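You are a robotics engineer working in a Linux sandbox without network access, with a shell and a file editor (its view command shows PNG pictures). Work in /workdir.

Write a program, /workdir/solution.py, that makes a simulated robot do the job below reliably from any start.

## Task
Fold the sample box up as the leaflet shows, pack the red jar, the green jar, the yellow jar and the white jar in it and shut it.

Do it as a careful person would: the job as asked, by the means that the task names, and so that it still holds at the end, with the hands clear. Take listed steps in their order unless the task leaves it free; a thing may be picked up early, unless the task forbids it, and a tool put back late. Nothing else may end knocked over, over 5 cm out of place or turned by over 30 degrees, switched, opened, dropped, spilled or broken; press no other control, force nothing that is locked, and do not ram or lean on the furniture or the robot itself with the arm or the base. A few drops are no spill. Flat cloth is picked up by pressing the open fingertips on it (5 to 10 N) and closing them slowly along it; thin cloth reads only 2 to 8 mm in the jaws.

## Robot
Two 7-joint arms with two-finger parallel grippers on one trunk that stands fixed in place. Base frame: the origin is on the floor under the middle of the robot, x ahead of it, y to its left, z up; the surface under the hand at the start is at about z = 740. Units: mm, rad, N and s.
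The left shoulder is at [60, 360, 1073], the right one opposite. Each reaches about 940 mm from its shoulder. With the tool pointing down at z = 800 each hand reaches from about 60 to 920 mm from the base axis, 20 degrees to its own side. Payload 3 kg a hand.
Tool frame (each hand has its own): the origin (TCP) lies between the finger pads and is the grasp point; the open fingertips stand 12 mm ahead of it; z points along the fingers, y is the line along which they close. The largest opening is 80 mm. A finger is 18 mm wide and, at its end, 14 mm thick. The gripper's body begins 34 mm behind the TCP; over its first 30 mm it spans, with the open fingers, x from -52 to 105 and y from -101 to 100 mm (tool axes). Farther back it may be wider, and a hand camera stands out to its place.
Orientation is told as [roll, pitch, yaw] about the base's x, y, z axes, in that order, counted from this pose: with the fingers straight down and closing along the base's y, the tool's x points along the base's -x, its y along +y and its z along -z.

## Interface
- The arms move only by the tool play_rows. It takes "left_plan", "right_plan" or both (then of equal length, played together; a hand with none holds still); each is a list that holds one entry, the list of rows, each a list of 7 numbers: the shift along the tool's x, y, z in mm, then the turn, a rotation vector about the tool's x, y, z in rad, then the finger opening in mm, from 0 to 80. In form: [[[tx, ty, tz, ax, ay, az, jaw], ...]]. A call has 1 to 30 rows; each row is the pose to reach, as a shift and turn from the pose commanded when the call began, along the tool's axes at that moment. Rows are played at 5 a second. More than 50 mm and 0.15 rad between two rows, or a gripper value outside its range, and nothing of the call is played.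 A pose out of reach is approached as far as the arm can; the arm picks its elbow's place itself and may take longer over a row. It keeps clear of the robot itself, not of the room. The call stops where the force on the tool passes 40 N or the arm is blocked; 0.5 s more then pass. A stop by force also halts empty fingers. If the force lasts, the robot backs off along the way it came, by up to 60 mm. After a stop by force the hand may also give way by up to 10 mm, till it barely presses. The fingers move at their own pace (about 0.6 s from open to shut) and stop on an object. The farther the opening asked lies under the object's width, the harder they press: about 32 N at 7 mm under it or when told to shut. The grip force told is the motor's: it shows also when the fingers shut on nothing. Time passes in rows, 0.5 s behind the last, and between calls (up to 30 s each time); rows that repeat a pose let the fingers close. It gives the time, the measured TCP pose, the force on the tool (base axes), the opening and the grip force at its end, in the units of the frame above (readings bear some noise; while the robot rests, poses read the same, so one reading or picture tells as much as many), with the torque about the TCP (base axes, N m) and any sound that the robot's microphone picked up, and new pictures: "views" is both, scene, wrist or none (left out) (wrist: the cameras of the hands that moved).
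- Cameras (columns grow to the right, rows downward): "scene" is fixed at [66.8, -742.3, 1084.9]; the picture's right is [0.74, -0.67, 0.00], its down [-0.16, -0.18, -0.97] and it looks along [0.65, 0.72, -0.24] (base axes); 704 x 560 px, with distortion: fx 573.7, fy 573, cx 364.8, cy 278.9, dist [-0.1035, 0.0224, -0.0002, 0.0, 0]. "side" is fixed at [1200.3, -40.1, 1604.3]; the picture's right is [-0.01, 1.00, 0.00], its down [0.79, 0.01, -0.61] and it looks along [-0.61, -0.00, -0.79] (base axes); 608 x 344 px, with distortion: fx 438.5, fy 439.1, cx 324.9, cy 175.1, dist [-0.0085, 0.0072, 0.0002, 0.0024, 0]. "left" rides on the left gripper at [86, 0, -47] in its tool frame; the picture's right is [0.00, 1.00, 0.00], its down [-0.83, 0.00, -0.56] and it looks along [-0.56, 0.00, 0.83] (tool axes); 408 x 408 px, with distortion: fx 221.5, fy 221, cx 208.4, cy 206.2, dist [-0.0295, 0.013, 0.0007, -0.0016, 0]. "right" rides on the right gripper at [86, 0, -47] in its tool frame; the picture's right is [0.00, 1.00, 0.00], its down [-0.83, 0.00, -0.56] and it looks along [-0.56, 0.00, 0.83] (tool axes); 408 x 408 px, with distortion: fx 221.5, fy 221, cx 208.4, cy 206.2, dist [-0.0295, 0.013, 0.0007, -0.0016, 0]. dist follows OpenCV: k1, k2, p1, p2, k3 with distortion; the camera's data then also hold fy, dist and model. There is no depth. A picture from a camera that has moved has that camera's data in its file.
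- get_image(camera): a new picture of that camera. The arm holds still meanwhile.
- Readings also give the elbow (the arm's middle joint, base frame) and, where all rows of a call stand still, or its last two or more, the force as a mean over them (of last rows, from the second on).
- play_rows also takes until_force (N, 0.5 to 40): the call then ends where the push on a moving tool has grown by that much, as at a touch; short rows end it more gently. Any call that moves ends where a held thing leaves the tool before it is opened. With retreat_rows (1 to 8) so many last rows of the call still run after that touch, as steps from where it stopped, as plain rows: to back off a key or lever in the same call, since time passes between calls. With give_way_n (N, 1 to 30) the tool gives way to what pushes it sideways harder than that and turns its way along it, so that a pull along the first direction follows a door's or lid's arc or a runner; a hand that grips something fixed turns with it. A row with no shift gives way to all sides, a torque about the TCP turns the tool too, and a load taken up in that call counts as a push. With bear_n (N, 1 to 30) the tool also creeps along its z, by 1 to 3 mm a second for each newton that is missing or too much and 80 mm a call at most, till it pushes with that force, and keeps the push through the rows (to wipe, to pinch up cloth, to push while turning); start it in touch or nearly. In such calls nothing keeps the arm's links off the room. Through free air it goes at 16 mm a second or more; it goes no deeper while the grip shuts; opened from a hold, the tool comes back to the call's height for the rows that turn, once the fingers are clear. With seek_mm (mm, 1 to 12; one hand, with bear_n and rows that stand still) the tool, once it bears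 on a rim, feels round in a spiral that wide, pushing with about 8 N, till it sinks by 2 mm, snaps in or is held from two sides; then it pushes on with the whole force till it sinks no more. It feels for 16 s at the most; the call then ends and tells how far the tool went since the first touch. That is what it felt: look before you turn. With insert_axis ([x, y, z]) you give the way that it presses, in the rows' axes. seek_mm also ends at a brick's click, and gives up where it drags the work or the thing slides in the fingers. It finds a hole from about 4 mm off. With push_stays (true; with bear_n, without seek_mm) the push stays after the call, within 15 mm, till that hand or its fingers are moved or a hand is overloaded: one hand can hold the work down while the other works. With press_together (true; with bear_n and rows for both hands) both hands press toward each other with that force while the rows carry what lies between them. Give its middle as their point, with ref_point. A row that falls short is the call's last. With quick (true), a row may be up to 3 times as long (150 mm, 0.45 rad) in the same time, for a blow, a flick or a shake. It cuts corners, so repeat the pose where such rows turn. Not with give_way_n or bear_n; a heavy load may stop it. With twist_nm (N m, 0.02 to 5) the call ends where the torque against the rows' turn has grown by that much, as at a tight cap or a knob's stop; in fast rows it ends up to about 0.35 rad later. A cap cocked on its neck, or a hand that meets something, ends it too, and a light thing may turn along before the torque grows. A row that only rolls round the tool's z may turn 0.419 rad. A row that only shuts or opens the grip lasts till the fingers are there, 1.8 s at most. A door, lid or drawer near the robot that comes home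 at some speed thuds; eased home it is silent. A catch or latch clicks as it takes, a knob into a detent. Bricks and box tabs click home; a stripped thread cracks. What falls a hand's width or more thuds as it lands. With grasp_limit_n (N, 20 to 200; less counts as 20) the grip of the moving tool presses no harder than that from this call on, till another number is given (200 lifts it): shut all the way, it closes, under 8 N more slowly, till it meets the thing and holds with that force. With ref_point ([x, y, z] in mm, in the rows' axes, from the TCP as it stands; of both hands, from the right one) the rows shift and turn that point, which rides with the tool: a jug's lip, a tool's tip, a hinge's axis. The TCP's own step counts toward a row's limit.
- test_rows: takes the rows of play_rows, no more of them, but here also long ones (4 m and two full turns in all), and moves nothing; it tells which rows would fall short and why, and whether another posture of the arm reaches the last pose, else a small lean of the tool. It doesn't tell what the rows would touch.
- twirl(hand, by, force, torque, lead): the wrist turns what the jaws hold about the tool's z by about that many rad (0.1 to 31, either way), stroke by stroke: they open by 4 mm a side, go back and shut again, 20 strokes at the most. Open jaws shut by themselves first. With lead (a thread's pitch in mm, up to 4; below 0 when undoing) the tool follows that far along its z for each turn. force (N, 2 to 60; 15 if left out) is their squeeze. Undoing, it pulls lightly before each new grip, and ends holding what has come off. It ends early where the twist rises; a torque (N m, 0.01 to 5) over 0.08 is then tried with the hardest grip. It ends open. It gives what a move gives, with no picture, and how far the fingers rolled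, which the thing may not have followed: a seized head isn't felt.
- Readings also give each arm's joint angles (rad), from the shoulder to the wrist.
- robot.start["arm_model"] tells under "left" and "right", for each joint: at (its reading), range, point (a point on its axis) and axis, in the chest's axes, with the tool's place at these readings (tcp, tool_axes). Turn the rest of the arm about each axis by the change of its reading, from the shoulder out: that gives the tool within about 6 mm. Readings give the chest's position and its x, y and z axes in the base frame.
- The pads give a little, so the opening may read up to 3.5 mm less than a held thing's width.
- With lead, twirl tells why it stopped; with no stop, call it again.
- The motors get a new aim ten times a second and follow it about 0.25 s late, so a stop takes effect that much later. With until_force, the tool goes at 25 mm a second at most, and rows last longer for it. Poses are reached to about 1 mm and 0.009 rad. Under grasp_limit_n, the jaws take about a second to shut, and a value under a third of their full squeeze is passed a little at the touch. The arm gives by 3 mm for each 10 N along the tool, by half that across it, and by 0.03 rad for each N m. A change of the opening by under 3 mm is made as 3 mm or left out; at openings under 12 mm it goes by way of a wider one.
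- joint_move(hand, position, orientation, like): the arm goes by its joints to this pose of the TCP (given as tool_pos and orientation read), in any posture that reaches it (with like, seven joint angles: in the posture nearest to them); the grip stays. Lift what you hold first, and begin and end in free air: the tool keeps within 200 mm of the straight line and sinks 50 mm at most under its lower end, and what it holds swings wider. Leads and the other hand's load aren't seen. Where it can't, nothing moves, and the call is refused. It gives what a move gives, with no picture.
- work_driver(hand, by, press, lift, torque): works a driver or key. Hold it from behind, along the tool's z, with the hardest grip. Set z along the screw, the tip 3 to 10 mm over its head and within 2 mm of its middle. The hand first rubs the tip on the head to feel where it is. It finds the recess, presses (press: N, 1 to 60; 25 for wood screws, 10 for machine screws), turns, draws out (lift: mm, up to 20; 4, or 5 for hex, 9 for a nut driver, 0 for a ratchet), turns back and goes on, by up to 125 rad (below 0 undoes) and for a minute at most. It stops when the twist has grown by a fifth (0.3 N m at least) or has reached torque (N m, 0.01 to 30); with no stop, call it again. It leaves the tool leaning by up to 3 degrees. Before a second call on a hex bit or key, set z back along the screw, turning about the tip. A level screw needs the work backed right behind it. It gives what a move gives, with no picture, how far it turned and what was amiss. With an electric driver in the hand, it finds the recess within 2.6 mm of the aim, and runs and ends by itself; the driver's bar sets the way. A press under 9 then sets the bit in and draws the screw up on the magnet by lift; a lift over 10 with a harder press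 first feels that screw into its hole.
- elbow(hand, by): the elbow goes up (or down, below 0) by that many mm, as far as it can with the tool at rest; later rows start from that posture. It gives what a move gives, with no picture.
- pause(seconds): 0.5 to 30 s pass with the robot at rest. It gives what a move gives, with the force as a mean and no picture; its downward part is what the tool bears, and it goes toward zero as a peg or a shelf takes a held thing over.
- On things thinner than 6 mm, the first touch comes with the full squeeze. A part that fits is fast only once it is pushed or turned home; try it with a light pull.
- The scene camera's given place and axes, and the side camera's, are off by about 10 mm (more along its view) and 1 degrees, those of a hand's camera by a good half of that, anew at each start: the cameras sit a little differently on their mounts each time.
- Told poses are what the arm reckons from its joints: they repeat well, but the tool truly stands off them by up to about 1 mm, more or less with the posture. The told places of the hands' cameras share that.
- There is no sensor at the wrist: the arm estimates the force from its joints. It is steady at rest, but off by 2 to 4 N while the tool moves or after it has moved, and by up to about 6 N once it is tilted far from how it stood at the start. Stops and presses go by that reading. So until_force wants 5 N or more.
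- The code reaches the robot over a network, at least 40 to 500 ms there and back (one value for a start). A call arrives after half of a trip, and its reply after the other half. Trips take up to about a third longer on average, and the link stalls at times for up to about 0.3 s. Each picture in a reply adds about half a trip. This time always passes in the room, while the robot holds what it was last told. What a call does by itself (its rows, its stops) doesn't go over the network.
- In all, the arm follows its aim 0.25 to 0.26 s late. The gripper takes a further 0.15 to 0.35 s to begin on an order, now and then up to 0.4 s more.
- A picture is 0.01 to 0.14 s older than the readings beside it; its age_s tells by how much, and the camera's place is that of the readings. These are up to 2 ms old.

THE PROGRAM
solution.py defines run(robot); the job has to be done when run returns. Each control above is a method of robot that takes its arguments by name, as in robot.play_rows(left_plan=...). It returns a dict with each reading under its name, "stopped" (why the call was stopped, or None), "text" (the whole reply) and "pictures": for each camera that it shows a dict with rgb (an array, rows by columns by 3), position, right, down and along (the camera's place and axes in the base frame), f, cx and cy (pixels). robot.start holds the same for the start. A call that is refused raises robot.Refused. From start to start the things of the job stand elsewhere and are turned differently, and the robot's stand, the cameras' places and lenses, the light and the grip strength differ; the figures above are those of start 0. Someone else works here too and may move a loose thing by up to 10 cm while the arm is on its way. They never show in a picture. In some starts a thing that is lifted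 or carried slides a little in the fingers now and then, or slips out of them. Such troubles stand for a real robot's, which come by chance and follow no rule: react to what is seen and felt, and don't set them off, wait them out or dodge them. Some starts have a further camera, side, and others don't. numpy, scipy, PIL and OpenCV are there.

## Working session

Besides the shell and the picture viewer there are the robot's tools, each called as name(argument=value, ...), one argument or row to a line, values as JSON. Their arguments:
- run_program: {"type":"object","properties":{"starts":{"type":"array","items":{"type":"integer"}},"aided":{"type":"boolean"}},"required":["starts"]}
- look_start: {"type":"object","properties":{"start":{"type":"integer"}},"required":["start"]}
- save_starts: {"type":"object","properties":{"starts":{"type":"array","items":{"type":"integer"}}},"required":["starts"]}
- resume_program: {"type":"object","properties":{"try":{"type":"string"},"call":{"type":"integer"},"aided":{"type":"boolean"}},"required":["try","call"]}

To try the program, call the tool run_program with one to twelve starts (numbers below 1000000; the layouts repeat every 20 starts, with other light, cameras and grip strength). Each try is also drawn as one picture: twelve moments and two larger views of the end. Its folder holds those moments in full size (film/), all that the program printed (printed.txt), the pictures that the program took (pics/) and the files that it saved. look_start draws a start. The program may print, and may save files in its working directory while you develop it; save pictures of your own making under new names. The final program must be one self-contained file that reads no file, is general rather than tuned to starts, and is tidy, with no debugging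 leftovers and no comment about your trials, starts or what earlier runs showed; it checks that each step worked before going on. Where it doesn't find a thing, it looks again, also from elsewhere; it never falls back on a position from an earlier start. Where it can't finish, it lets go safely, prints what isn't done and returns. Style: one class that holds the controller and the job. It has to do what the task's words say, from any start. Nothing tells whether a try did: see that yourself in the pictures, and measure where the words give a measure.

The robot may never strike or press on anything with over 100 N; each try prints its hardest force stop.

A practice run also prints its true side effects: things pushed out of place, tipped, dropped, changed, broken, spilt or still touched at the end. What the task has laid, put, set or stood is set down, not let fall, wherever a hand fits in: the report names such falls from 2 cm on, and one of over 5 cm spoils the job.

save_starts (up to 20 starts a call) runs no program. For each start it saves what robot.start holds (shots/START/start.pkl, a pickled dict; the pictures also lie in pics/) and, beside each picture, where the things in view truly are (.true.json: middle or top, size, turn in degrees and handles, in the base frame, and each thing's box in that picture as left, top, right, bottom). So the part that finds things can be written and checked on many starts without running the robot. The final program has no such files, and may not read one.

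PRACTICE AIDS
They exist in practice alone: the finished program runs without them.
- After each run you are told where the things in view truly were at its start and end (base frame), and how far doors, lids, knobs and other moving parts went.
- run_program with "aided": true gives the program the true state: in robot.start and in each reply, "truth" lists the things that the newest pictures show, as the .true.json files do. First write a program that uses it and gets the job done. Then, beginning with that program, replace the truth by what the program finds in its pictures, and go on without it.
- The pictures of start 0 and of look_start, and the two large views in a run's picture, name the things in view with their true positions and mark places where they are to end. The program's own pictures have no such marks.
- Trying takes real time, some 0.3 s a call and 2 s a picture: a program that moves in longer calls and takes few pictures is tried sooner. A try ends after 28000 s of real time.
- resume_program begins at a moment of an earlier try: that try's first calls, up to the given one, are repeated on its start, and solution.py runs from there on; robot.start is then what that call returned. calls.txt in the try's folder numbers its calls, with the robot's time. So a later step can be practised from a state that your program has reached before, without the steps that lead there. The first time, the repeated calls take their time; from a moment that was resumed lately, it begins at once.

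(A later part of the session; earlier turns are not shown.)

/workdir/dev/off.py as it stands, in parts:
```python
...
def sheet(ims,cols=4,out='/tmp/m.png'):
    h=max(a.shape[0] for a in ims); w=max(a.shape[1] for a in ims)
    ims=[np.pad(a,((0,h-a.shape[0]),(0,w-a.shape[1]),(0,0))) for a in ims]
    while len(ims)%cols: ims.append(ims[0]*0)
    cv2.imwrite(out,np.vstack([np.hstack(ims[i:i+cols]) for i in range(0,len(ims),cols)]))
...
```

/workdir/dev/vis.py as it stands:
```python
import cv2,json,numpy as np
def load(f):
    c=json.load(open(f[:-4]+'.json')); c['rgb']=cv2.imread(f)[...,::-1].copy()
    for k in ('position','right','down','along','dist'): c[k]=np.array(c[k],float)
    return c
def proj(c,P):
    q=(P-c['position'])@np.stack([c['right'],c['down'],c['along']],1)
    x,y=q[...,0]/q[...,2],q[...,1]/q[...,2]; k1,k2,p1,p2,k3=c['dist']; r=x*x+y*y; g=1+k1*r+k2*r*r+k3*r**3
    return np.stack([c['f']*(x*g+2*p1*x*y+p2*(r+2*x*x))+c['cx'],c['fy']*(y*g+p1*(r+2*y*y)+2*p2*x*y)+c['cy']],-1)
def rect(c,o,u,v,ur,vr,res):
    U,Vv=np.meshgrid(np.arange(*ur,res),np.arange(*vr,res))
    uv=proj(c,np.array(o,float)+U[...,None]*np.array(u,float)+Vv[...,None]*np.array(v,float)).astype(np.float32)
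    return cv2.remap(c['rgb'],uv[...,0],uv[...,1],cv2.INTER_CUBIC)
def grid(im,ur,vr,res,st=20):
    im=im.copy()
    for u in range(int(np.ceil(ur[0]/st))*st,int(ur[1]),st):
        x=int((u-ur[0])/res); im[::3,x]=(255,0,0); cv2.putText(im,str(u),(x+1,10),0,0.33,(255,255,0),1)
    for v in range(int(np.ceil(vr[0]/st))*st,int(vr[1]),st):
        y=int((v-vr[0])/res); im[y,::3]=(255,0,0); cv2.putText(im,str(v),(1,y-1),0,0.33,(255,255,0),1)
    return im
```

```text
truly, at the start (base frame, mm): sample box middle [470.0, -57.0, 741.0], turned 180.0 degrees; red jar middle [502.0, 349.0, 755.0], turned -162.0 degrees; sample box inside top [470.0, -58.0, 743.0], turned 180.0 degrees; green jar middle [417.0, 248.0, 755.0], turned 177.0 degrees; yellow jar middle [497.0, 210.0, 755.0], turned -104.0 degrees; white jar middle [342.0, 332.0, 755.0], turned 156.0 degrees; sample box front wall middle [471.0, 47.0, 741.0], turned to -0.0 degrees (shut 90.0, open 0.0); sample box left side middle [583.0, -58.0, 741.0], turned to -0.0 degrees (shut 90.0, open 0.0); sample box back wall middle [469.0, -160.0, 741.0], turned to -0.0 degrees (shut 90.0, open 0.0); sample box right side middle [357.0, -56.0, 741.0], turned to -0.0 degrees (shut 90.0, open 0.0); sample box wall top middle [471.0, 76.0, 741.0], turned to -0.0 degrees (shut 90.0, open 0.0); sample box left front ear middle [584.0, 45.0, 741.0], turned to -0.0 degrees (shut 90.0, open 0.0); sample box left back ear middle [582.0, -160.0, 741.0], turned to 0.0 degrees (shut 90.0, open 0.0); sample box inner wall middle [471.0, 106.0, 741.0], turned to -0.0 degrees (shut 90.0, open 0.0); sample box right front ear middle [358.0, 47.0, 741.0], turned to -0.0 degrees (shut 90.0, open 0.0); sample box right back ear middle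 [356.0, -159.0, 741.0], turned to 0.0 degrees (shut 90.0, open 0.0)
truly, at the end (base frame, mm): sample box middle [470.0, -57.0, 741.0], turned 180.0 degrees; red jar middle [498.0, 344.0, 760.0], turned -164.0 degrees; sample box inside top [470.0, -58.0, 743.0], turned 180.0 degrees; green jar middle [417.0, 249.0, 755.0], turned 177.0 degrees; yellow jar middle [498.0, 210.0, 755.0], turned -105.0 degrees; white jar middle [343.0, 331.0, 755.0], turned 156.0 degrees; sample box lid flap middle [468.0, -351.0, 741.0], turned to 0.0 degrees (shut 90.0, open 0.0); sample box lid middle [469.0, -258.0, 741.0], turned to 0.0 degrees (shut 90.0, open 0.0); sample box right lid wing middle [366.0, -261.0, 741.0], turned to 0.0 degrees (shut 90.0, open 0.0); sample box left lid wing middle [571.0, -262.0, 741.0], turned to 0.0 degrees (shut 90.0, open 0.0); sample box back wall middle [469.0, -160.0, 741.0], turned to -0.0 degrees (shut 90.0, open 0.0); sample box right back ear middle [356.0, -159.0, 741.0], turned to 0.0 degrees (shut 90.0, open 0.0); sample box left back ear middle [582.0, -160.0, 741.0], turned to 0.0 degrees (shut 90.0, open 0.0); sample box left front ear middle [584.0, 45.0, 741.0], turned to -0.0 degrees (shut 90.0, open 0.0); sample box inner wall middle [471.0, 106.0, 741.0], turned to -0.0 degrees (shut 90.0, open 0.0); sample box wall top middle [471.0, 76.0, 741.0], turned to -0.0 degrees (shut 90.0, open 0.0)
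truly, parts that move: sample box front wall turns from 90 (shut) to 0 (open) degrees: -0 at the start, -0 to -0 on the way, -0 at the end; sample box left side turns from 90 (shut) to 0 (open) degrees: -0 at the start, -0 to -0 on the way, -0 at the end; sample box back wall turns from 90 (shut) to 0 (open) degrees: -0 at the start, -0 to -0 on the way, -0 at the end; sample box right side turns from 90 (shut) to 0 (open) degrees: -0 at the start, -0 to -0 on the way, -0 at the end; sample box wall top turns from 90 (shut) to 0 (open) degrees: -0 at the start, -0 to -0 on the way, -0 at the end; sample box left front ear turns from 90 (shut) to 0 (open) degrees: -0 at the start, -0 to -0 on the way, -0 at the end; sample box left back ear turns from 90 (shut) to 0 (open) degrees: 0 at the start, 0 to 0 on the way, 0 at the end; sample box inner wall turns from 90 (shut) to 0 (open) degrees: -0 at the start, -0 to -0 on the way, -0 at the end

start 23: the program ran to its end; ended at 225 s after 104 calls; force stops 0; side effects: yellow jar was let fall 3 cm into its place; picture: runs/051_start23/film.png
truly, at the start (base frame, mm): sample box middle [497.0, -64.0, 741.0], turned 164.0 degrees; red jar middle [572.0, 203.0, 755.0], turned -39.0 degrees; sample box inside top [496.0, -65.0, 743.0], turned 164.0 degrees; green jar middle [516.0, 294.0, 755.0], turned -117.0 degrees; yellow jar middle [471.0, 183.0, 755.0], turned -175.0 degrees; white jar middle [586.0, 378.0, 755.0], turned 42.0 degrees; box leaflet middle [814.0, -120.0, 873.0], turned -100.0 degrees; sample box left side middle [605.0, -96.0, 741.0], turned to -0.0 degrees (shut 90.0, open 0.0); sample box left back ear middle [576.0, -194.0, 741.0], turned to 0.0 degrees (shut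 90.0, open 0.0); sample box left front ear middle [634.0, 3.0, 741.0], turned to -0.0 degrees (shut 90.0, open 0.0); sample box left lid wing middle [537.0, -289.0, 741.0], turned to 0.0 degrees (shut 90.0, open 0.0); sample box back wall middle [468.0, -163.0, 741.0], turned to -0.0 degrees (shut 90.0, open 0.0); sample box front wall middle [526.0, 35.0, 741.0], turned to -0.0 degrees (shut 90.0, open 0.0); sample box wall top middle [534.0, 64.0, 741.0], turned to -0.0 degrees (shut 90.0, open 0.0); sample box lid middle [440.0, -257.0, 741.0], turned to 0.0 degrees (shut 90.0, open 0.0); sample box inner wall middle [543.0, 92.0, 741.0], turned to -0.0 degrees (shut 90.0, open 0.0)
truly, at the end (base frame, mm): sample box middle [497.0, -64.0, 741.0], turned 164.0 degrees; red jar middle [572.0, 203.0, 755.0], turned -40.0 degrees; sample box inside top [496.0, -65.0, 743.0], turned 164.0 degrees; green jar middle [516.0, 294.0, 755.0], turned -116.0 degrees; yellow jar middle [421.0, 187.0, 760.0], turned 86.0 degrees; white jar middle [548.0, 438.0, 759.0], turned 80.0 degrees; sample box lid middle [440.0, -257.0, 741.0], turned to 0.0 degrees (shut 90.0, open 0.0); sample box lid flap middle [414.0, -346.0, 741.0], turned to 0.0 degrees (shut 90.0, open 0.0); sample box left lid wing middle [537.0, -289.0, 741.0], turned to 0.0 degrees (shut 90.0, open 0.0); sample box right lid wing middle [341.0, -231.0, 741.0], turned to 0.0 degrees (shut 90.0, open 0.0); sample box back wall middle [468.0, -163.0, 741.0], turned to -0.0 degrees (shut 90.0, open 0.0); sample box inner wall middle [543.0, 92.0, 741.0], turned to -0.0 degrees (shut 90.0, open 0.0); sample box left front ear middle [634.0, 3.0, 741.0], turned to -0.0 degrees (shut 90.0, open 0.0); sample box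 wall top middle [534.0, 64.0, 741.0], turned to -0.0 degrees (shut 90.0, open 0.0); sample box left back ear middle [576.0, -194.0, 741.0], turned to 0.0 degrees (shut 90.0, open 0.0); sample box right back ear middle [360.0, -130.0, 741.0], turned to 0.0 degrees (shut 90.0, open 0.0)
truly, parts that move: sample box left side turns from 90 (shut) to 0 (open) degrees: -0 at the start, -0 to -0 on the way, -0 at the end; sample box left back ear turns from 90 (shut) to 0 (open) degrees: 0 at the start, 0 to 0 on the way, 0 at the end; sample box left front ear turns from 90 (shut) to 0 (open) degrees: -0 at the start, -0 to -0 on the way, -0 at the end; sample box left lid wing turns from 90 (shut) to 0 (open) degrees: 0 at the start, 0 to 0 on the way, 0 at the end; sample box back wall turns from 90 (shut) to 0 (open) degrees: -0 at the start, -0 to -0 on the way, -0 at the end; sample box front wall turns from 90 (shut) to 0 (open) degrees: -0 at the start, -0 to -0 on the way, -0 at the end; sample box wall top turns from 90 (shut) to 0 (open) degrees: -0 at the start, -0 to -0 on the way, -0 at the end; sample box lid turns from 90 (shut) to 0 (open) degrees: 0 at the start, 0 to 0 on the way, 0 at the end

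start 24: the program ran to its end; ended at 252 s after 120 calls; force stops 0; side effects: none; picture: runs/051_start24/film.png
truly, at the start (base frame, mm): sample box middle [493.0, -123.0, 741.0], turned -171.0 degrees; red jar middle [601.0, 144.0, 755.0], turned 68.0 degrees; sample box inside top [493.0, -124.0, 743.0], turned -171.0 degrees; green jar middle [733.0, 152.0, 755.0], turned -144.0 degrees; yellow jar middle [458.0, 145.0, 755.0], turned -33.0 degrees; white jar middle [527.0, 349.0, 755.0], turned -173.0 degrees; sample box left side middle [605.0, -105.0, 741.0], turned to -0.0 degrees (shut 90.0, open 0.0); sample box front wall middle [477.0, -21.0, 741.0], turned to -0.0 degrees (shut 90.0, open 0.0); sample box back wall middle [509.0, -225.0, 741.0], turned to -0.0 degrees (shut 90.0, open 0.0); sample box left front ear middle [589.0, -4.0, 741.0], turned to -0.0 degrees (shut 90.0, open 0.0); sample box wall top middle [473.0, 9.0, 741.0], turned to -0.0 degrees (shut 90.0, open 0.0); sample box left back ear middle [620.0, -207.0, 741.0], turned to 0.0 degrees (shut 90.0, open 0.0); sample box right side middle [381.0, -140.0, 741.0], turned to 0.0 degrees (shut 90.0, open 0.0); sample box inner wall middle [468.0, 38.0, 741.0], turned to -0.0 degrees (shut 90.0, open 0.0); sample box right front ear middle [366.0, -39.0, 741.0], turned to -0.0 degrees (shut 90.0, open 0.0); sample box right back ear middle [397.0, -241.0, 741.0], turned to 0.0 degrees (shut 90.0, open 0.0)
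truly, at the end (base frame, mm): sample box middle [493.0, -123.0, 741.0], turned -171.0 degrees; red jar middle [586.0, 137.0, 760.0], turned -171.0 degrees; sample box inside top [493.0, -124.0, 743.0], turned -171.0 degrees; green jar middle [735.0, 152.0, 755.0], turned -144.0 degrees; yellow jar middle [462.0, 144.0, 759.0], turned -87.0 degrees; white jar middle [530.0, 351.0, 760.0], turned -140.0 degrees; sample box lid middle [524.0, -322.0, 741.0], turned to 0.0 degrees (shut 90.0, open 0.0); sample box lid flap middle [538.0, -414.0, 741.0], turned to 0.0 degrees (shut 90.0, open 0.0); sample box left lid wing middle [625.0, -309.0, 741.0], turned to 0.0 degrees (shut 90.0, open 0.0); sample box right lid wing middle [423.0, -340.0, 741.0], turned to 0.0 degrees (shut 90.0, open 0.0); sample box back wall middle [509.0, -225.0, 741.0], turned to -0.0 degrees (shut 90.0, open 0.0); sample box left back ear middle [620.0, -207.0, 741.0], turned to 0.0 degrees (shut 90.0, open 0.0); sample box right back ear middle [397.0, -241.0, 741.0], turned to 0.0 degrees (shut 90.0, open 0.0); sample box left front ear middle [589.0, -4.0, 741.0], turned to -0.0 degrees (shut 90.0, open 0.0); sample box left side middle [605.0, -105.0, 741.0], turned to -0.0 degrees (shut 90.0, open 0.0); sample box right side middle [381.0, -140.0, 741.0], turned to 0.0 degrees (shut 90.0, open 0.0)
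truly, parts that move: sample box left side turns from 90 (shut) to 0 (open) degrees: -0 at the start, -0 to -0 on the way, -0 at the end; sample box front wall turns from 90 (shut) to 0 (open) degrees: -0 at the start, -0 to -0 on the way, -0 at the end; sample box back wall turns from 90 (shut) to 0 (open) degrees: -0 at the start, -0 to -0 on the way, -0 at the end; sample box left front ear turns from 90 (shut) to 0 (open) degrees: -0 at the start, -0 to -0 on the way, -0 at the end; sample box wall top turns from 90 (shut) to 0 (open) degrees: -0 at the start, -0 to -0 on the way, -0 at the end; sample box left back ear turns from 90 (shut) to 0 (open) degrees: 0 at the start, 0 to 0 on the way, 0 at the end; sample box right side turns from 90 (shut) to 0 (open) degrees: 0 at the start, 0 to 0 on the way, 0 at the end; sample box inner wall turns from 90 (shut) to 0 (open) degrees: -0 at the start, -0 to -0 on the way, -0 at the end

start 25: the program ran to its end; ended at 159 s after 79 calls; force stops 0; side effects: none; picture: runs/051_start25/film.png
truly, at the start (base frame, mm): sample box middle [590.0, -44.0, 741.0], turned 177.0 degrees; red jar middle [525.0, 190.0, 755.0], turned 154.0 degrees; sample box inside top [590.0, -45.0, 743.0], turned 177.0 degrees; green jar middle [535.0, 294.0, 755.0], turned 66.0 degrees; yellow jar middle [401.0, 87.0, 755.0], turned 113.0 degrees; white jar middle [440.0, 187.0, 755.0], turned 74.0 degrees; sample box right side middle [477.0, -38.0, 741.0], turned to -0.0 degrees (shut 90.0, open 0.0); sample box right back ear middle [472.0, -140.0, 741.0], turned to 0.0 degrees (shut 90.0, open 0.0); sample box right front ear middle [482.0, 64.0, 741.0], turned to -0.0 degrees (shut 90.0, open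 0.0); sample box back wall middle [585.0, -147.0, 741.0], turned to -0.0 degrees (shut 90.0, open 0.0); sample box front wall middle [595.0, 59.0, 741.0], turned to -0.0 degrees (shut 90.0, open 0.0); sample box right lid wing middle [477.0, -243.0, 741.0], turned to 0.0 degrees (shut 90.0, open 0.0); sample box wall top middle [597.0, 89.0, 741.0], turned to -0.0 degrees (shut 90.0, open 0.0); sample box lid middle [580.0, -245.0, 741.0], turned to 0.0 degrees (shut 90.0, open 0.0); sample box inner wall middle [598.0, 119.0, 741.0], turned to -0.0 degrees (shut 90.0, open 0.0); sample box left side middle [703.0, -50.0, 741.0], turned to -0.0 degrees (shut 90.0, open 0.0)
truly, at the end (base frame, mm): sample box middle [590.0, -44.0, 741.0], turned 177.0 degrees; red jar middle [516.0, 183.0, 755.0], turned 154.0 degrees; sample box inside top [590.0, -45.0, 743.0], turned 177.0 degrees; green jar middle [536.0, 294.0, 755.0], turned 66.0 degrees; yellow jar middle [401.0, 86.0, 755.0], turned 113.0 degrees; white jar middle [439.0, 187.0, 755.0], turned 74.0 degrees; sample box lid middle [580.0, -245.0, 741.0], turned to 0.0 degrees (shut 90.0, open 0.0); sample box lid flap middle [575.0, -338.0, 741.0], turned to 0.0 degrees (shut 90.0, open 0.0); sample box left lid wing middle [682.0, -253.0, 741.0], turned to 0.0 degrees (shut 90.0, open 0.0); sample box right lid wing middle [477.0, -243.0, 741.0], turned to 0.0 degrees (shut 90.0, open 0.0); sample box inner wall middle [598.0, 119.0, 741.0], turned to -0.0 degrees (shut 90.0, open 0.0); sample box wall top middle [597.0, 89.0, 741.0], turned to -0.0 degrees (shut 90.0, open 0.0); sample box back wall middle [585.0, -147.0, 741.0], turned to -0.0 degrees (shut 90.0, open 0.0); sample box front wall middle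 [595.0, 59.0, 741.0], turned to -0.0 degrees (shut 90.0, open 0.0); sample box left front ear middle [708.0, 53.0, 741.0], turned to -0.0 degrees (shut 90.0, open 0.0); sample box left back ear middle [698.0, -152.0, 741.0], turned to 0.0 degrees (shut 90.0, open 0.0)
truly, parts that move: sample box right side turns from 90 (shut) to 0 (open) degrees: -0 at the start, -0 to -0 on the way, -0 at the end; sample box right back ear turns from 90 (shut) to 0 (open) degrees: 0 at the start, 0 to 0 on the way, 0 at the end; sample box right front ear turns from 90 (shut) to 0 (open) degrees: -0 at the start, -0 to -0 on the way, -0 at the end; sample box back wall turns from 90 (shut) to 0 (open) degrees: -0 at the start, -0 to -0 on the way, -0 at the end; sample box front wall turns from 90 (shut) to 0 (open) degrees: -0 at the start, -0 to -0 on the way, -0 at the end; sample box right lid wing turns from 90 (shut) to 0 (open) degrees: 0 at the start, 0 to 0 on the way, 0 at the end; sample box wall top turns from 90 (shut) to 0 (open) degrees: -0 at the start, -0 to -0 on the way, -0 at the end; sample box lid turns from 90 (shut) to 0 (open) degrees: 0 at the start, 0 to 0 on the way, 0 at the end

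start 26: the program ran to its end; ended at 206 s after 106 calls; force stops 0; side effects: none; picture: runs/051_start26/film.png
truly, at the start (base frame, mm): sample box middle [576.0, -139.0, 741.0], turned -151.0 degrees; red jar middle [685.0, 312.0, 755.0], turned 26.0 degrees; sample box inside top [577.0, -140.0, 743.0], turned -151.0 degrees; green jar middle [659.0, 214.0, 755.0], turned -39.0 degrees; yellow jar middle [526.0, 192.0, 755.0], turned -99.0 degrees; white jar middle [666.0, 142.0, 755.0], turned 10.0 degrees; sample box back wall middle [627.0, -229.0, 741.0], turned to -0.0 degrees (shut 90.0, open 0.0); sample box left back ear middle [725.0, -172.0, 741.0], turned to 0.0 degrees (shut 90.0, open 0.0); sample box left side middle [675.0, -83.0, 741.0], turned to -0.0 degrees (shut 90.0, open 0.0); sample box lid middle [675.0, -314.0, 741.0], turned to 0.0 degrees (shut 90.0, open 0.0); sample box left lid wing middle [766.0, -266.0, 741.0], turned to 0.0 degrees (shut 90.0, open 0.0); sample box right back ear middle [528.0, -283.0, 741.0], turned to 0.0 degrees (shut 90.0, open 0.0); sample box right side middle [478.0, -194.0, 741.0], turned to -0.0 degrees (shut 90.0, open 0.0); sample box right lid wing middle [588.0, -367.0, 741.0], turned to 0.0 degrees (shut 90.0, open 0.0); sample box front wall middle [526.0, -49.0, 741.0], turned to -0.0 degrees (shut 90.0, open 0.0); sample box left front ear middle [625.0, 6.0, 741.0], turned to -0.0 degrees (shut 90.0, open 0.0)
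truly, at the end (base frame, mm): sample box middle [576.0, -139.0, 741.0], turned -151.0 degrees; red jar middle [685.0, 312.0, 755.0], turned 26.0 degrees; sample box inside top [577.0, -140.0, 743.0], turned -151.0 degrees; green jar middle [658.0, 213.0, 755.0], turned -39.0 degrees; yellow jar middle [529.0, 191.0, 760.0], turned -133.0 degrees; white jar middle [679.0, 91.0, 755.0], turned 6.0 degrees; sample box lid middle [675.0, -314.0, 741.0], turned to 0.0 degrees (shut 90.0, open 0.0); sample box lid flap middle [721.0, -395.0, 741.0], turned to 0.0 degrees (shut 90.0, open 0.0); sample box right lid wing middle [588.0, -367.0, 741.0], turned to 0.0 degrees (shut 90.0, open 0.0); sample box left lid wing middle [766.0, -266.0, 741.0], turned to 0.0 degrees (shut 90.0, open 0.0); sample box back wall middle [627.0, -229.0, 741.0], turned to -0.0 degrees (shut 90.0, open 0.0); sample box right back ear middle [528.0, -283.0, 741.0], turned to 0.0 degrees (shut 90.0, open 0.0); sample box left back ear middle [725.0, -172.0, 741.0], turned to 0.0 degrees (shut 90.0, open 0.0); sample box left front ear middle [625.0, 6.0, 741.0], turned to -0.0 degrees (shut 90.0, open 0.0); sample box right side middle [478.0, -194.0, 741.0], turned to -0.0 degrees (shut 90.0, open 0.0); sample box inner wall middle [497.0, 3.0, 741.0], turned to -0.0 degrees (shut 90.0, open 0.0)
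truly, parts that move: sample box back wall turns from 90 (shut) to 0 (open) degrees: -0 at the start, -0 to -0 on the way, -0 at the end; sample box left back ear turns from 90 (shut) to 0 (open) degrees: 0 at the start, 0 to 0 on the way, 0 at the end; sample box left side turns from 90 (shut) to 0 (open) degrees: -0 at the start, -0 to -0 on the way, -0 at the end; sample box lid turns from 90 (shut) to 0 (open) degrees: 0 at the start, 0 to 0 on the way, 0 at the end; sample box left lid wing turns from 90 (shut) to 0 (open) degrees: 0 at the start, 0 to 0 on the way, 0 at the end; sample box right back ear turns from 90 (shut) to 0 (open) degrees: 0 at the start, 0 to 0 on the way, 0 at the end; sample box right side turns from 90 (shut) to 0 (open) degrees: -0 at the start, -0 to -0 on the way, -0 at the end; sample box right lid wing turns from 90 (shut) to 0 (open) degrees: 0 at the start, 0 to 0 on the way, 0 at the end

start 27: the program ran to its end; ended at 202 s after 94 calls; force stops 0; side effects: none; picture: runs/051_start27/film.png
truly, at the start (base frame, mm): sample box middle [680.0, -231.0, 741.0], turned 164.0 degrees; red jar middle [592.0, 46.0, 755.0], turned -9.0 degrees; sample box inside top [680.0, -232.0, 743.0], turned 164.0 degrees; green jar middle [515.0, -65.0, 755.0], turned -28.0 degrees; yellow jar middle [525.0, 123.0, 755.0], turned 122.0 degrees; white jar middle [697.0, 46.0, 755.0], turned 52.0 degrees; sample box right back ear middle [544.0, -299.0, 741.0], turned to 0.0 degrees (shut 90.0, open 0.0); sample box right lid wing middle [527.0, -400.0, 741.0], turned to 0.0 degrees (shut 90.0, open 0.0); sample box back wall middle [652.0, -330.0, 741.0], turned to -0.0 degrees (shut 90.0, open 0.0); sample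 box right side middle [571.0, -200.0, 741.0], turned to -0.0 degrees (shut 90.0, open 0.0); sample box lid middle [626.0, -425.0, 741.0], turned to 0.0 degrees (shut 90.0, open 0.0); sample box lid flap middle [601.0, -515.0, 741.0], turned to 0.0 degrees (shut 90.0, open 0.0); sample box left back ear middle [762.0, -360.0, 741.0], turned to 0.0 degrees (shut 90.0, open 0.0); sample box right front ear middle [599.0, -102.0, 741.0], turned to -0.0 degrees (shut 90.0, open 0.0); sample box left lid wing middle [724.0, -455.0, 741.0], turned to 0.0 degrees (shut 90.0, open 0.0); sample box front wall middle [708.0, -131.0, 741.0], turned to -0.0 degrees (shut 90.0, open 0.0)
truly, at the end (base frame, mm): sample box middle [680.0, -231.0, 741.0], turned 164.0 degrees; red jar middle [594.0, 45.0, 755.0], turned -9.0 degrees; sample box inside top [680.0, -232.0, 743.0], turned 164.0 degrees; green jar middle [518.0, -69.0, 760.0], turned -104.0 degrees; yellow jar middle [526.0, 123.0, 755.0], turned 122.0 degrees; white jar middle [698.0, 45.0, 755.0], turned 52.0 degrees; sample box lid middle [626.0, -425.0, 741.0], turned to 0.0 degrees (shut 90.0, open 0.0); sample box lid flap middle [601.0, -515.0, 741.0], turned to 0.0 degrees (shut 90.0, open 0.0); sample box left lid wing middle [724.0, -455.0, 741.0], turned to 0.0 degrees (shut 90.0, open 0.0); sample box right lid wing middle [527.0, -400.0, 741.0], turned to 0.0 degrees (shut 90.0, open 0.0); sample box back wall middle [652.0, -330.0, 741.0], turned to -0.0 degrees (shut 90.0, open 0.0); sample box left back ear middle [762.0, -360.0, 741.0], turned to 0.0 degrees (shut 90.0, open 0.0); sample box right back ear middle [544.0, -299.0, 741.0], turned to 0.0 degrees (shut 90.0, open 0.0); sample box left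 side middle [789.0, -261.0, 741.0], turned to -0.0 degrees (shut 90.0, open 0.0); sample box right side middle [571.0, -200.0, 741.0], turned to -0.0 degrees (shut 90.0, open 0.0); sample box inner wall middle [724.0, -74.0, 741.0], turned to -0.0 degrees (shut 90.0, open 0.0)
truly, parts that move: sample box right back ear turns from 90 (shut) to 0 (open) degrees: 0 at the start, 0 to 0 on the way, 0 at the end; sample box right lid wing turns from 90 (shut) to 0 (open) degrees: 0 at the start, 0 to 0 on the way, 0 at the end; sample box back wall turns from 90 (shut) to 0 (open) degrees: -0 at the start, -0 to -0 on the way, -0 at the end; sample box right side turns from 90 (shut) to 0 (open) degrees: -0 at the start, -0 to -0 on the way, -0 at the end; sample box lid turns from 90 (shut) to 0 (open) degrees: 0 at the start, 0 to 0 on the way, 0 at the end; sample box lid flap turns from 90 (shut) to 0 (open) degrees: 0 at the start, 0 to 0 on the way, 0 at the end; sample box left back ear turns from 90 (shut) to 0 (open) degrees: 0 at the start, 0 to 0 on the way, 0 at the end; sample box right front ear turns from 90 (shut) to 0 (open) degrees: -0 at the start, -0 to -0 on the way, -0 at the end

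start 28: the program ran to its end; ended at 230 s after 97 calls; force stops 0; side effects: none; picture: runs/051_start28/film.png
truly, at the start (base frame, mm): sample box middle [532.0, -40.0, 741.0], turned 149.0 degrees; red jar middle [452.0, 312.0, 755.0], turned -53.0 degrees; sample box inside top [532.0, -41.0, 743.0], turned 149.0 degrees; green jar middle [606.0, 278.0, 755.0], turned -173.0 degrees; yellow jar middle [457.0, 221.0, 755.0], turned -6.0 degrees; white jar middle [380.0, 245.0, 755.0], turned -45.0 degrees; sample box left back ear middle [576.0, -186.0, 741.0], turned to 0.0 degrees (shut 90.0, open 0.0); sample box left side middle [629.0, -98.0, 741.0], turned to -0.0 degrees (shut 90.0, open 0.0); sample box back wall middle [479.0, -128.0, 741.0], turned to -0.0 degrees (shut 90.0, open 0.0); sample box left lid wing middle [514.0, -267.0, 741.0], turned to 0.0 degrees (shut 90.0, open 0.0); sample box left front ear middle [682.0, -10.0, 741.0], turned to -0.0 degrees (shut 90.0, open 0.0); sample box lid middle [428.0, -212.0, 741.0], turned to -0.0 degrees (shut 90.0, open 0.0); box leaflet middle [831.0, -70.0, 873.0], turned -89.0 degrees; sample box front wall middle [586.0, 49.0, 741.0], turned to -0.0 degrees (shut 90.0, open 0.0); sample box right back ear middle [383.0, -69.0, 741.0], turned to 0.0 degrees (shut 90.0, open 0.0); sample box right side middle [436.0, 19.0, 741.0], turned to -0.0 degrees (shut 90.0, open 0.0)
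truly, at the end (base frame, mm): sample box middle [532.0, -40.0, 741.0], turned 149.0 degrees; red jar middle [453.0, 312.0, 755.0], turned -52.0 degrees; sample box inside top [532.0, -41.0, 743.0], turned 149.0 degrees; green jar middle [606.0, 278.0, 760.0], turned 176.0 degrees; yellow jar middle [458.0, 221.0, 755.0], turned -5.0 degrees; white jar middle [381.0, 246.0, 755.0], turned -45.0 degrees; sample box lid middle [428.0, -212.0, 741.0], turned to -0.0 degrees (shut 90.0, open 0.0); sample box lid flap middle [380.0, -292.0, 741.0], turned to 0.0 degrees (shut 90.0, open 0.0); sample box right lid wing middle [339.0, -161.0, 741.0], turned to 0.0 degrees (shut 90.0, open 0.0); sample box left lid wing middle [514.0, -267.0, 741.0], turned to 0.0 degrees (shut 90.0, open 0.0); sample box back wall middle [479.0, -128.0, 741.0], turned to -0.0 degrees (shut 90.0, open 0.0); sample box right back ear middle [383.0, -69.0, 741.0], turned to 0.0 degrees (shut 90.0, open 0.0); sample box left back ear middle [576.0, -186.0, 741.0], turned to 0.0 degrees (shut 90.0, open 0.0); sample box inner wall middle [617.0, 100.0, 741.0], turned to -0.0 degrees (shut 90.0, open 0.0); sample box wall top middle [601.0, 74.0, 741.0], turned to -0.0 degrees (shut 90.0, open 0.0); sample box front wall middle [586.0, 49.0, 741.0], turned to -0.0 degrees (shut 90.0, open 0.0)
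truly, parts that move: sample box left back ear turns from 90 (shut) to 0 (open) degrees: 0 at the start, 0 to 0 on the way, 0 at the end; sample box left side turns from 90 (shut) to 0 (open) degrees: -0 at the start, -0 to -0 on the way, -0 at the end; sample box back wall turns from 90 (shut) to 0 (open) degrees: -0 at the start, -0 to -0 on the way, -0 at the end; sample box left lid wing turns from 90 (shut) to 0 (open) degrees: 0 at the start, 0 to 0 on the way, 0 at the end; sample box left front ear turns from 90 (shut) to 0 (open) degrees: -0 at the start, -0 to -0 on the way, -0 at the end; sample box lid turns from 90 (shut) to 0 (open) degrees: -0 at the start, -0 to -0 on the way, -0 at the end; sample box front wall turns from 90 (shut) to 0 (open) degrees: -0 at the start, -0 to -0 on the way, -0 at the end; sample box right back ear turns from 90 (shut) to 0 (open) degrees: 0 at the start, 0 to 0 on the way, 0 at the end

start 29: the program ran to its end; ended at 178 s after 86 calls; force stops 0; side effects: none; picture: runs/051_start29/film.png
truly, at the start (base frame, mm): sample box middle [494.0, -159.0, 741.0], turned 163.0 degrees; red jar middle [475.0, 135.0, 755.0], turned 86.0 degrees; sample box inside top [494.0, -161.0, 743.0], turned 163.0 degrees; green jar middle [584.0, 96.0, 755.0], turned -24.0 degrees; yellow jar middle [411.0, 55.0, 755.0], turned 104.0 degrees; white jar middle [690.0, 82.0, 755.0], turned -142.0 degrees; sample box left back ear middle [572.0, -291.0, 741.0], turned to 0.0 degrees (shut 90.0, open 0.0); sample box back wall middle [463.0, -258.0, 741.0], turned to -0.0 degrees (shut 90.0, open 0.0); sample box left lid wing middle [531.0, -385.0, 741.0], turned to 0.0 degrees (shut 90.0, open 0.0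); sample box lid middle [434.0, -351.0, 741.0], turned to -0.0 degrees (shut 90.0, open 0.0); sample box left side middle [602.0, -193.0, 741.0], turned to -0.0 degrees (shut 90.0, open 0.0); sample box inner wall middle [542.0, -4.0, 741.0], turned to -0.0 degrees (shut 90.0, open 0.0); sample box right back ear middle [356.0, -224.0, 741.0], turned to 0.0 degrees (shut 90.0, open 0.0); sample box wall top middle [534.0, -32.0, 741.0], turned to -0.0 degrees (shut 90.0, open 0.0); sample box lid flap middle [407.0, -441.0, 741.0], turned to 0.0 degrees (shut 90.0, open 0.0); sample box right lid wing middle [336.0, -324.0, 741.0], turned to 0.0 degrees (shut 90.0, open 0.0)
truly, at the end (base frame, mm): sample box middle [494.0, -159.0, 741.0], turned 163.0 degrees; red jar middle [475.0, 136.0, 755.0], turned 86.0 degrees; sample box inside top [494.0, -161.0, 743.0], turned 163.0 degrees; green jar middle [584.0, 96.0, 755.0], turned -24.0 degrees; yellow jar middle [411.0, 55.0, 755.0], turned 104.0 degrees; white jar middle [691.0, 82.0, 755.0], turned -142.0 degrees; sample box lid middle [434.0, -351.0, 741.0], turned to -0.0 degrees (shut 90.0, open 0.0); sample box lid flap middle [407.0, -441.0, 741.0], turned to 0.0 degrees (shut 90.0, open 0.0); sample box left lid wing middle [531.0, -385.0, 741.0], turned to 0.0 degrees (shut 90.0, open 0.0); sample box right lid wing middle [336.0, -324.0, 741.0], turned to 0.0 degrees (shut 90.0, open 0.0); sample box back wall middle [463.0, -258.0, 741.0], turned to -0.0 degrees (shut 90.0, open 0.0); sample box left back ear middle [572.0, -291.0, 741.0], turned to 0.0 degrees (shut 90.0, open 0.0); sample box right back ear middle [356.0, -224.0, 741.0], turned to 0.0 degrees (shut 90.0, open 0.0); sample box inner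 wall middle [542.0, -4.0, 741.0], turned to -0.0 degrees (shut 90.0, open 0.0); sample box left side middle [602.0, -193.0, 741.0], turned to -0.0 degrees (shut 90.0, open 0.0); sample box wall top middle [534.0, -32.0, 741.0], turned to -0.0 degrees (shut 90.0, open 0.0)
truly, parts that move: sample box left back ear turns from 90 (shut) to 0 (open) degrees: 0 at the start, 0 to 0 on the way, 0 at the end; sample box back wall turns from 90 (shut) to 0 (open) degrees: -0 at the start, -0 to -0 on the way, -0 at the end; sample box left lid wing turns from 90 (shut) to 0 (open) degrees: 0 at the start, 0 to 0 on the way, 0 at the end; sample box lid turns from 90 (shut) to 0 (open) degrees: -0 at the start, -0 to -0 on the way, -0 at the end; sample box left side turns from 90 (shut) to 0 (open) degrees: -0 at the start, -0 to -0 on the way, -0 at the end; sample box inner wall turns from 90 (shut) to 0 (open) degrees: -0 at the start, -0 to -0 on the way, -0 at the end; sample box right back ear turns from 90 (shut) to 0 (open) degrees: 0 at the start, 0 to 0 on the way, 0 at the end; sample box wall top turns from 90 (shut) to 0 (open) degrees: -0 at the start, -0 to -0 on the way, -0 at the end

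start 30: the program ran to its end; ended at 184 s after 87 calls; force stops 0; side effects: none; picture: runs/051_start30/film.png
truly, at the start (base frame, mm): sample box middle [579.0, -130.0, 741.0], turned -167.0 degrees; red jar middle [633.0, 221.0, 755.0], turned -81.0 degrees; sample box inside top [579.0, -132.0, 743.0], turned -167.0 degrees; green jar middle [644.0, 160.0, 755.0], turned -97.0 degrees; yellow jar middle [662.0, 300.0, 755.0], turned -96.0 degrees; white jar middle [518.0, 234.0, 755.0], turned -180.0 degrees; sample box right side middle [468.0, -155.0, 741.0], turned to -0.0 degrees (shut 90.0, open 0.0); sample box right front ear middle [446.0, -54.0, 741.0], turned to -0.0 degrees (shut 90.0, open 0.0); sample box front wall middle [556.0, -29.0, 741.0], turned to -0.0 degrees (shut 90.0, open 0.0); sample box right back ear middle [491.0, -255.0, 741.0], turned to 0.0 degrees (shut 90.0, open 0.0); sample box wall top middle [550.0, 0.0, 741.0], turned to -0.0 degrees (shut 90.0, open 0.0); sample box back wall middle [601.0, -231.0, 741.0], turned to -0.0 degrees (shut 90.0, open 0.0); sample box inner wall middle [544.0, 29.0, 741.0], turned to -0.0 degrees (shut 90.0, open 0.0); sample box left side middle [689.0, -105.0, 741.0], turned to -0.0 degrees (shut 90.0, open 0.0); sample box left front ear middle [667.0, -5.0, 741.0], turned to -0.0 degrees (shut 90.0, open 0.0); sample box left back ear middle [711.0, -206.0, 741.0], turned to 0.0 degrees (shut 90.0, open 0.0)
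truly, at the end (base frame, mm): sample box middle [579.0, -130.0, 741.0], turned -167.0 degrees; red jar middle [635.0, 222.0, 755.0], turned -82.0 degrees; sample box inside top [579.0, -132.0, 743.0], turned -167.0 degrees; green jar middle [649.0, 160.0, 755.0], turned -97.0 degrees; yellow jar middle [663.0, 300.0, 755.0], turned -96.0 degrees; white jar middle [520.0, 234.0, 755.0], turned 180.0 degrees; sample box lid middle [623.0, -326.0, 741.0], turned to 0.0 degrees (shut 90.0, open 0.0); sample box lid flap middle [643.0, -418.0, 741.0], turned to 0.0 degrees (shut 90.0, open 0.0); sample box right lid wing middle [523.0, -352.0, 741.0], turned to 0.0 degrees (shut 90.0, open 0.0); sample box left lid wing middle [723.0, -307.0, 741.0], turned to 0.0 degrees (shut 90.0, open 0.0); sample box back wall middle [601.0, -231.0, 741.0], turned to -0.0 degrees (shut 90.0, open 0.0); sample box right back ear middle [491.0, -255.0, 741.0], turned to 0.0 degrees (shut 90.0, open 0.0); sample box left back ear middle [711.0, -206.0, 741.0], turned to 0.0 degrees (shut 90.0, open 0.0); sample box left front ear middle [667.0, -5.0, 741.0], turned to -0.0 degrees (shut 90.0, open 0.0); sample box inner wall middle [544.0, 29.0, 741.0], turned to -0.0 degrees (shut 90.0, open 0.0); sample box wall top middle [550.0, 0.0, 741.0], turned to -0.0 degrees (shut 90.0, open 0.0)
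truly, parts that move: sample box right side turns from 90 (shut) to 0 (open) degrees: -0 at the start, -0 to -0 on the way, -0 at the end; sample box right front ear turns from 90 (shut) to 0 (open) degrees: -0 at the start, -0 to -0 on the way, -0 at the end; sample box front wall turns from 90 (shut) to 0 (open) degrees: -0 at the start, -0 to -0 on the way, -0 at the end; sample box right back ear turns from 90 (shut) to 0 (open) degrees: 0 at the start, 0 to 0 on the way, 0 at the end; sample box wall top turns from 90 (shut) to 0 (open) degrees: -0 at the start, -0 to -0 on the way, -0 at the end; sample box back wall turns from 90 (shut) to 0 (open) degrees: -0 at the start, -0 to -0 on the way, -0 at the end; sample box inner wall turns from 90 (shut) to 0 (open) degrees: -0 at the start, -0 to -0 on the way, -0 at the end; sample box left side turns from 90 (shut) to 0 (open) degrees: -0 at the start, -0 to -0 on the way, -0 at the end
```

```bash
cd /workdir; for d in runs/051_*; do echo "## $d"; grep -E "stop|TROUBLE|now|tumbled|TEXT" $d/log.txt | sed -E "s/'(box|size|handles)[^]]*\]//g" | cut -c1-230; done | head -70; python3 - <<'E'
import sys; sys.path.insert(0,'dev')
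from off import *
ims=[]
for d in sorted(glob.glob('runs/051_*')):
    D,st=pickle.load(open(d+'/fallen.pkl','rb'))
    for p,t in D[:-2]: ims.append(cv2.resize(p['rgb'][140:280,140:280,::-1],None,fx=2,fy=2))
sheet(ims,6)
E
```

```text
## runs/051_start17
[81 174s]   TEXT play<tumble<experiment ['left hand : row 16 (row 16: the arm is stretched; short by 10.0 mm and 0.0 rad)']
[83 188s]   TEXT play<touch<tumble ['left hand : row 4 (row 4: the arm is stretched; short by 3.0 mm and 0.0 rad)']
[84 189s]   TEXT play<touch<tumble ['left hand : row 1 (row 1: the arm is stretched; short by 29.0 mm and 0.017 rad)']
[85 192s]   TROUBLE the fallen jar is not between the fingers
[86 192s]   TEXT play<let_go<let_go ['left hand : row 1 (row 1: the arm is stretched; short by 6.0 mm and 0.0 rad)']
[89 196s]   TEXT play<shots<experiment ['left hand : row 1 (row 1: the arm is stretched; short by 7.0 mm and 0.07 rad)']
[90 198s] tumbled yellow (722,220) {'name': 'yellow jar', 'centre': [724.0, 217.0, 755.0], , 'yaw': 31.0, 'tilt': 0, 'foot_top_z': [740.0, 770.0]}
[102 226s] tumbled white (613,330) {'name': 'white jar', 'centre': [612.0, 327.0, 760.0], , 'yaw': 16.0, 'tilt': 90, 'foot_top_z': [737.0, 782.0]}
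## runs/051_start20
[89 199s] tumbled green (598,134) {'name': 'green jar', 'centre': [598.0, 136.0, 760.0], , 'yaw': -147.0, 'tilt': 90, 'foot_top_z': [736.0, 784.0]}
[101 224s] tumbled yellow (644,258) {'name': 'yellow jar', 'centre': [647.0, 260.0, 760.0], , 'yaw': 116.0, 'tilt': 90, 'foot_top_z': [732.0, 787.0]}
## runs/051_start21
[92 202s] tumbled yellow (455,172) {'name': 'yellow jar', 'centre': [452.0, 173.0, 760.0], , 'yaw': 116.0, 'tilt': 90, 'foot_top_z': [732.0, 787.0]}
## runs/051_start22
[102 225s] tumbled red (499,349) {'name': 'red jar', 'centre': [498.0, 344.0, 760.0], , 'yaw': -164.0, 'tilt': 90, 'foot_top_z': [738.0, 781.0]}
## runs/051_start23
[63 135s]   stop play<experiment stopped in row 5 (left hand): the held thing left the tool; the commanded pose is now the measured o
[63 137s]   TROUBLE the yellow jar slipped from the fingers
[66 141s] now {'name': 'yellow jar', 'centre': [421.0, 187.0, 760.0], , 'yaw': 86.0, 'tilt': 90, 'foot_top_z': [740.0, 780.0]}
[100 219s] tumbled white (551,440) {'name': 'white jar', 'centre': [548.0, 438.0, 759.0], , 'yaw': 80.0, 'tilt': 90, 'foot_top_z': [732.0, 786.0]}
## runs/051_start24
[92 198s] tumbled red (603,144) {'name': 'red jar', 'centre': [586.0, 137.0, 760.0], , 'yaw': -171.0, 'tilt': 90, 'foot_top_z': [733.0, 786.0]}
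[104 223s] tumbled yellow (459,146) {'name': 'yellow jar', 'centre': [462.0, 144.0, 759.0], , 'yaw': -87.0, 'tilt': 90, 'foot_top_z': [732.0, 786.0]}
[116 248s] tumbled white (528,350) {'name': 'white jar', 'centre': [530.0, 351.0, 760.0], , 'yaw': -140.0, 'tilt': 90, 'foot_top_z': [733.0, 787.0]}
## runs/051_start25
[21 30s]   stop play<experiment stopped in row 4 (left hand): the held thing left the tool; the commanded pose is now the measured o
[21 31s]   TROUBLE the red jar slipped from the fingers
[24 35s] now {'name': 'red jar', 'centre': [516.0, 183.0, 755.0], , 'yaw': 154.0, 'tilt': 0, 'foot_top_z': [740.0, 770.0]}
## runs/051_start26
[102 203s] tumbled yellow (526,193) {'name': 'yellow jar', 'centre': [529.0, 191.0, 760.0], , 'yaw': -133.0, 'tilt': 90, 'foot_top_z': [733.0, 787.0]}
## runs/051_start27
[90 197s] tumbled green (518,-68) {'name': 'green jar', 'centre': [518.0, -69.0, 760.0], , 'yaw': -104.0, 'tilt': 90, 'foot_top_z': [735.0, 784.0]}
## runs/051_start28
[93 224s] tumbled green (606,278) {'name': 'green jar', 'centre': [606.0, 278.0, 760.0], , 'yaw': 176.0, 'tilt': 90, 'foot_top_z': [738.0, 781.0]}
## runs/051_start29
## runs/051_start30
```

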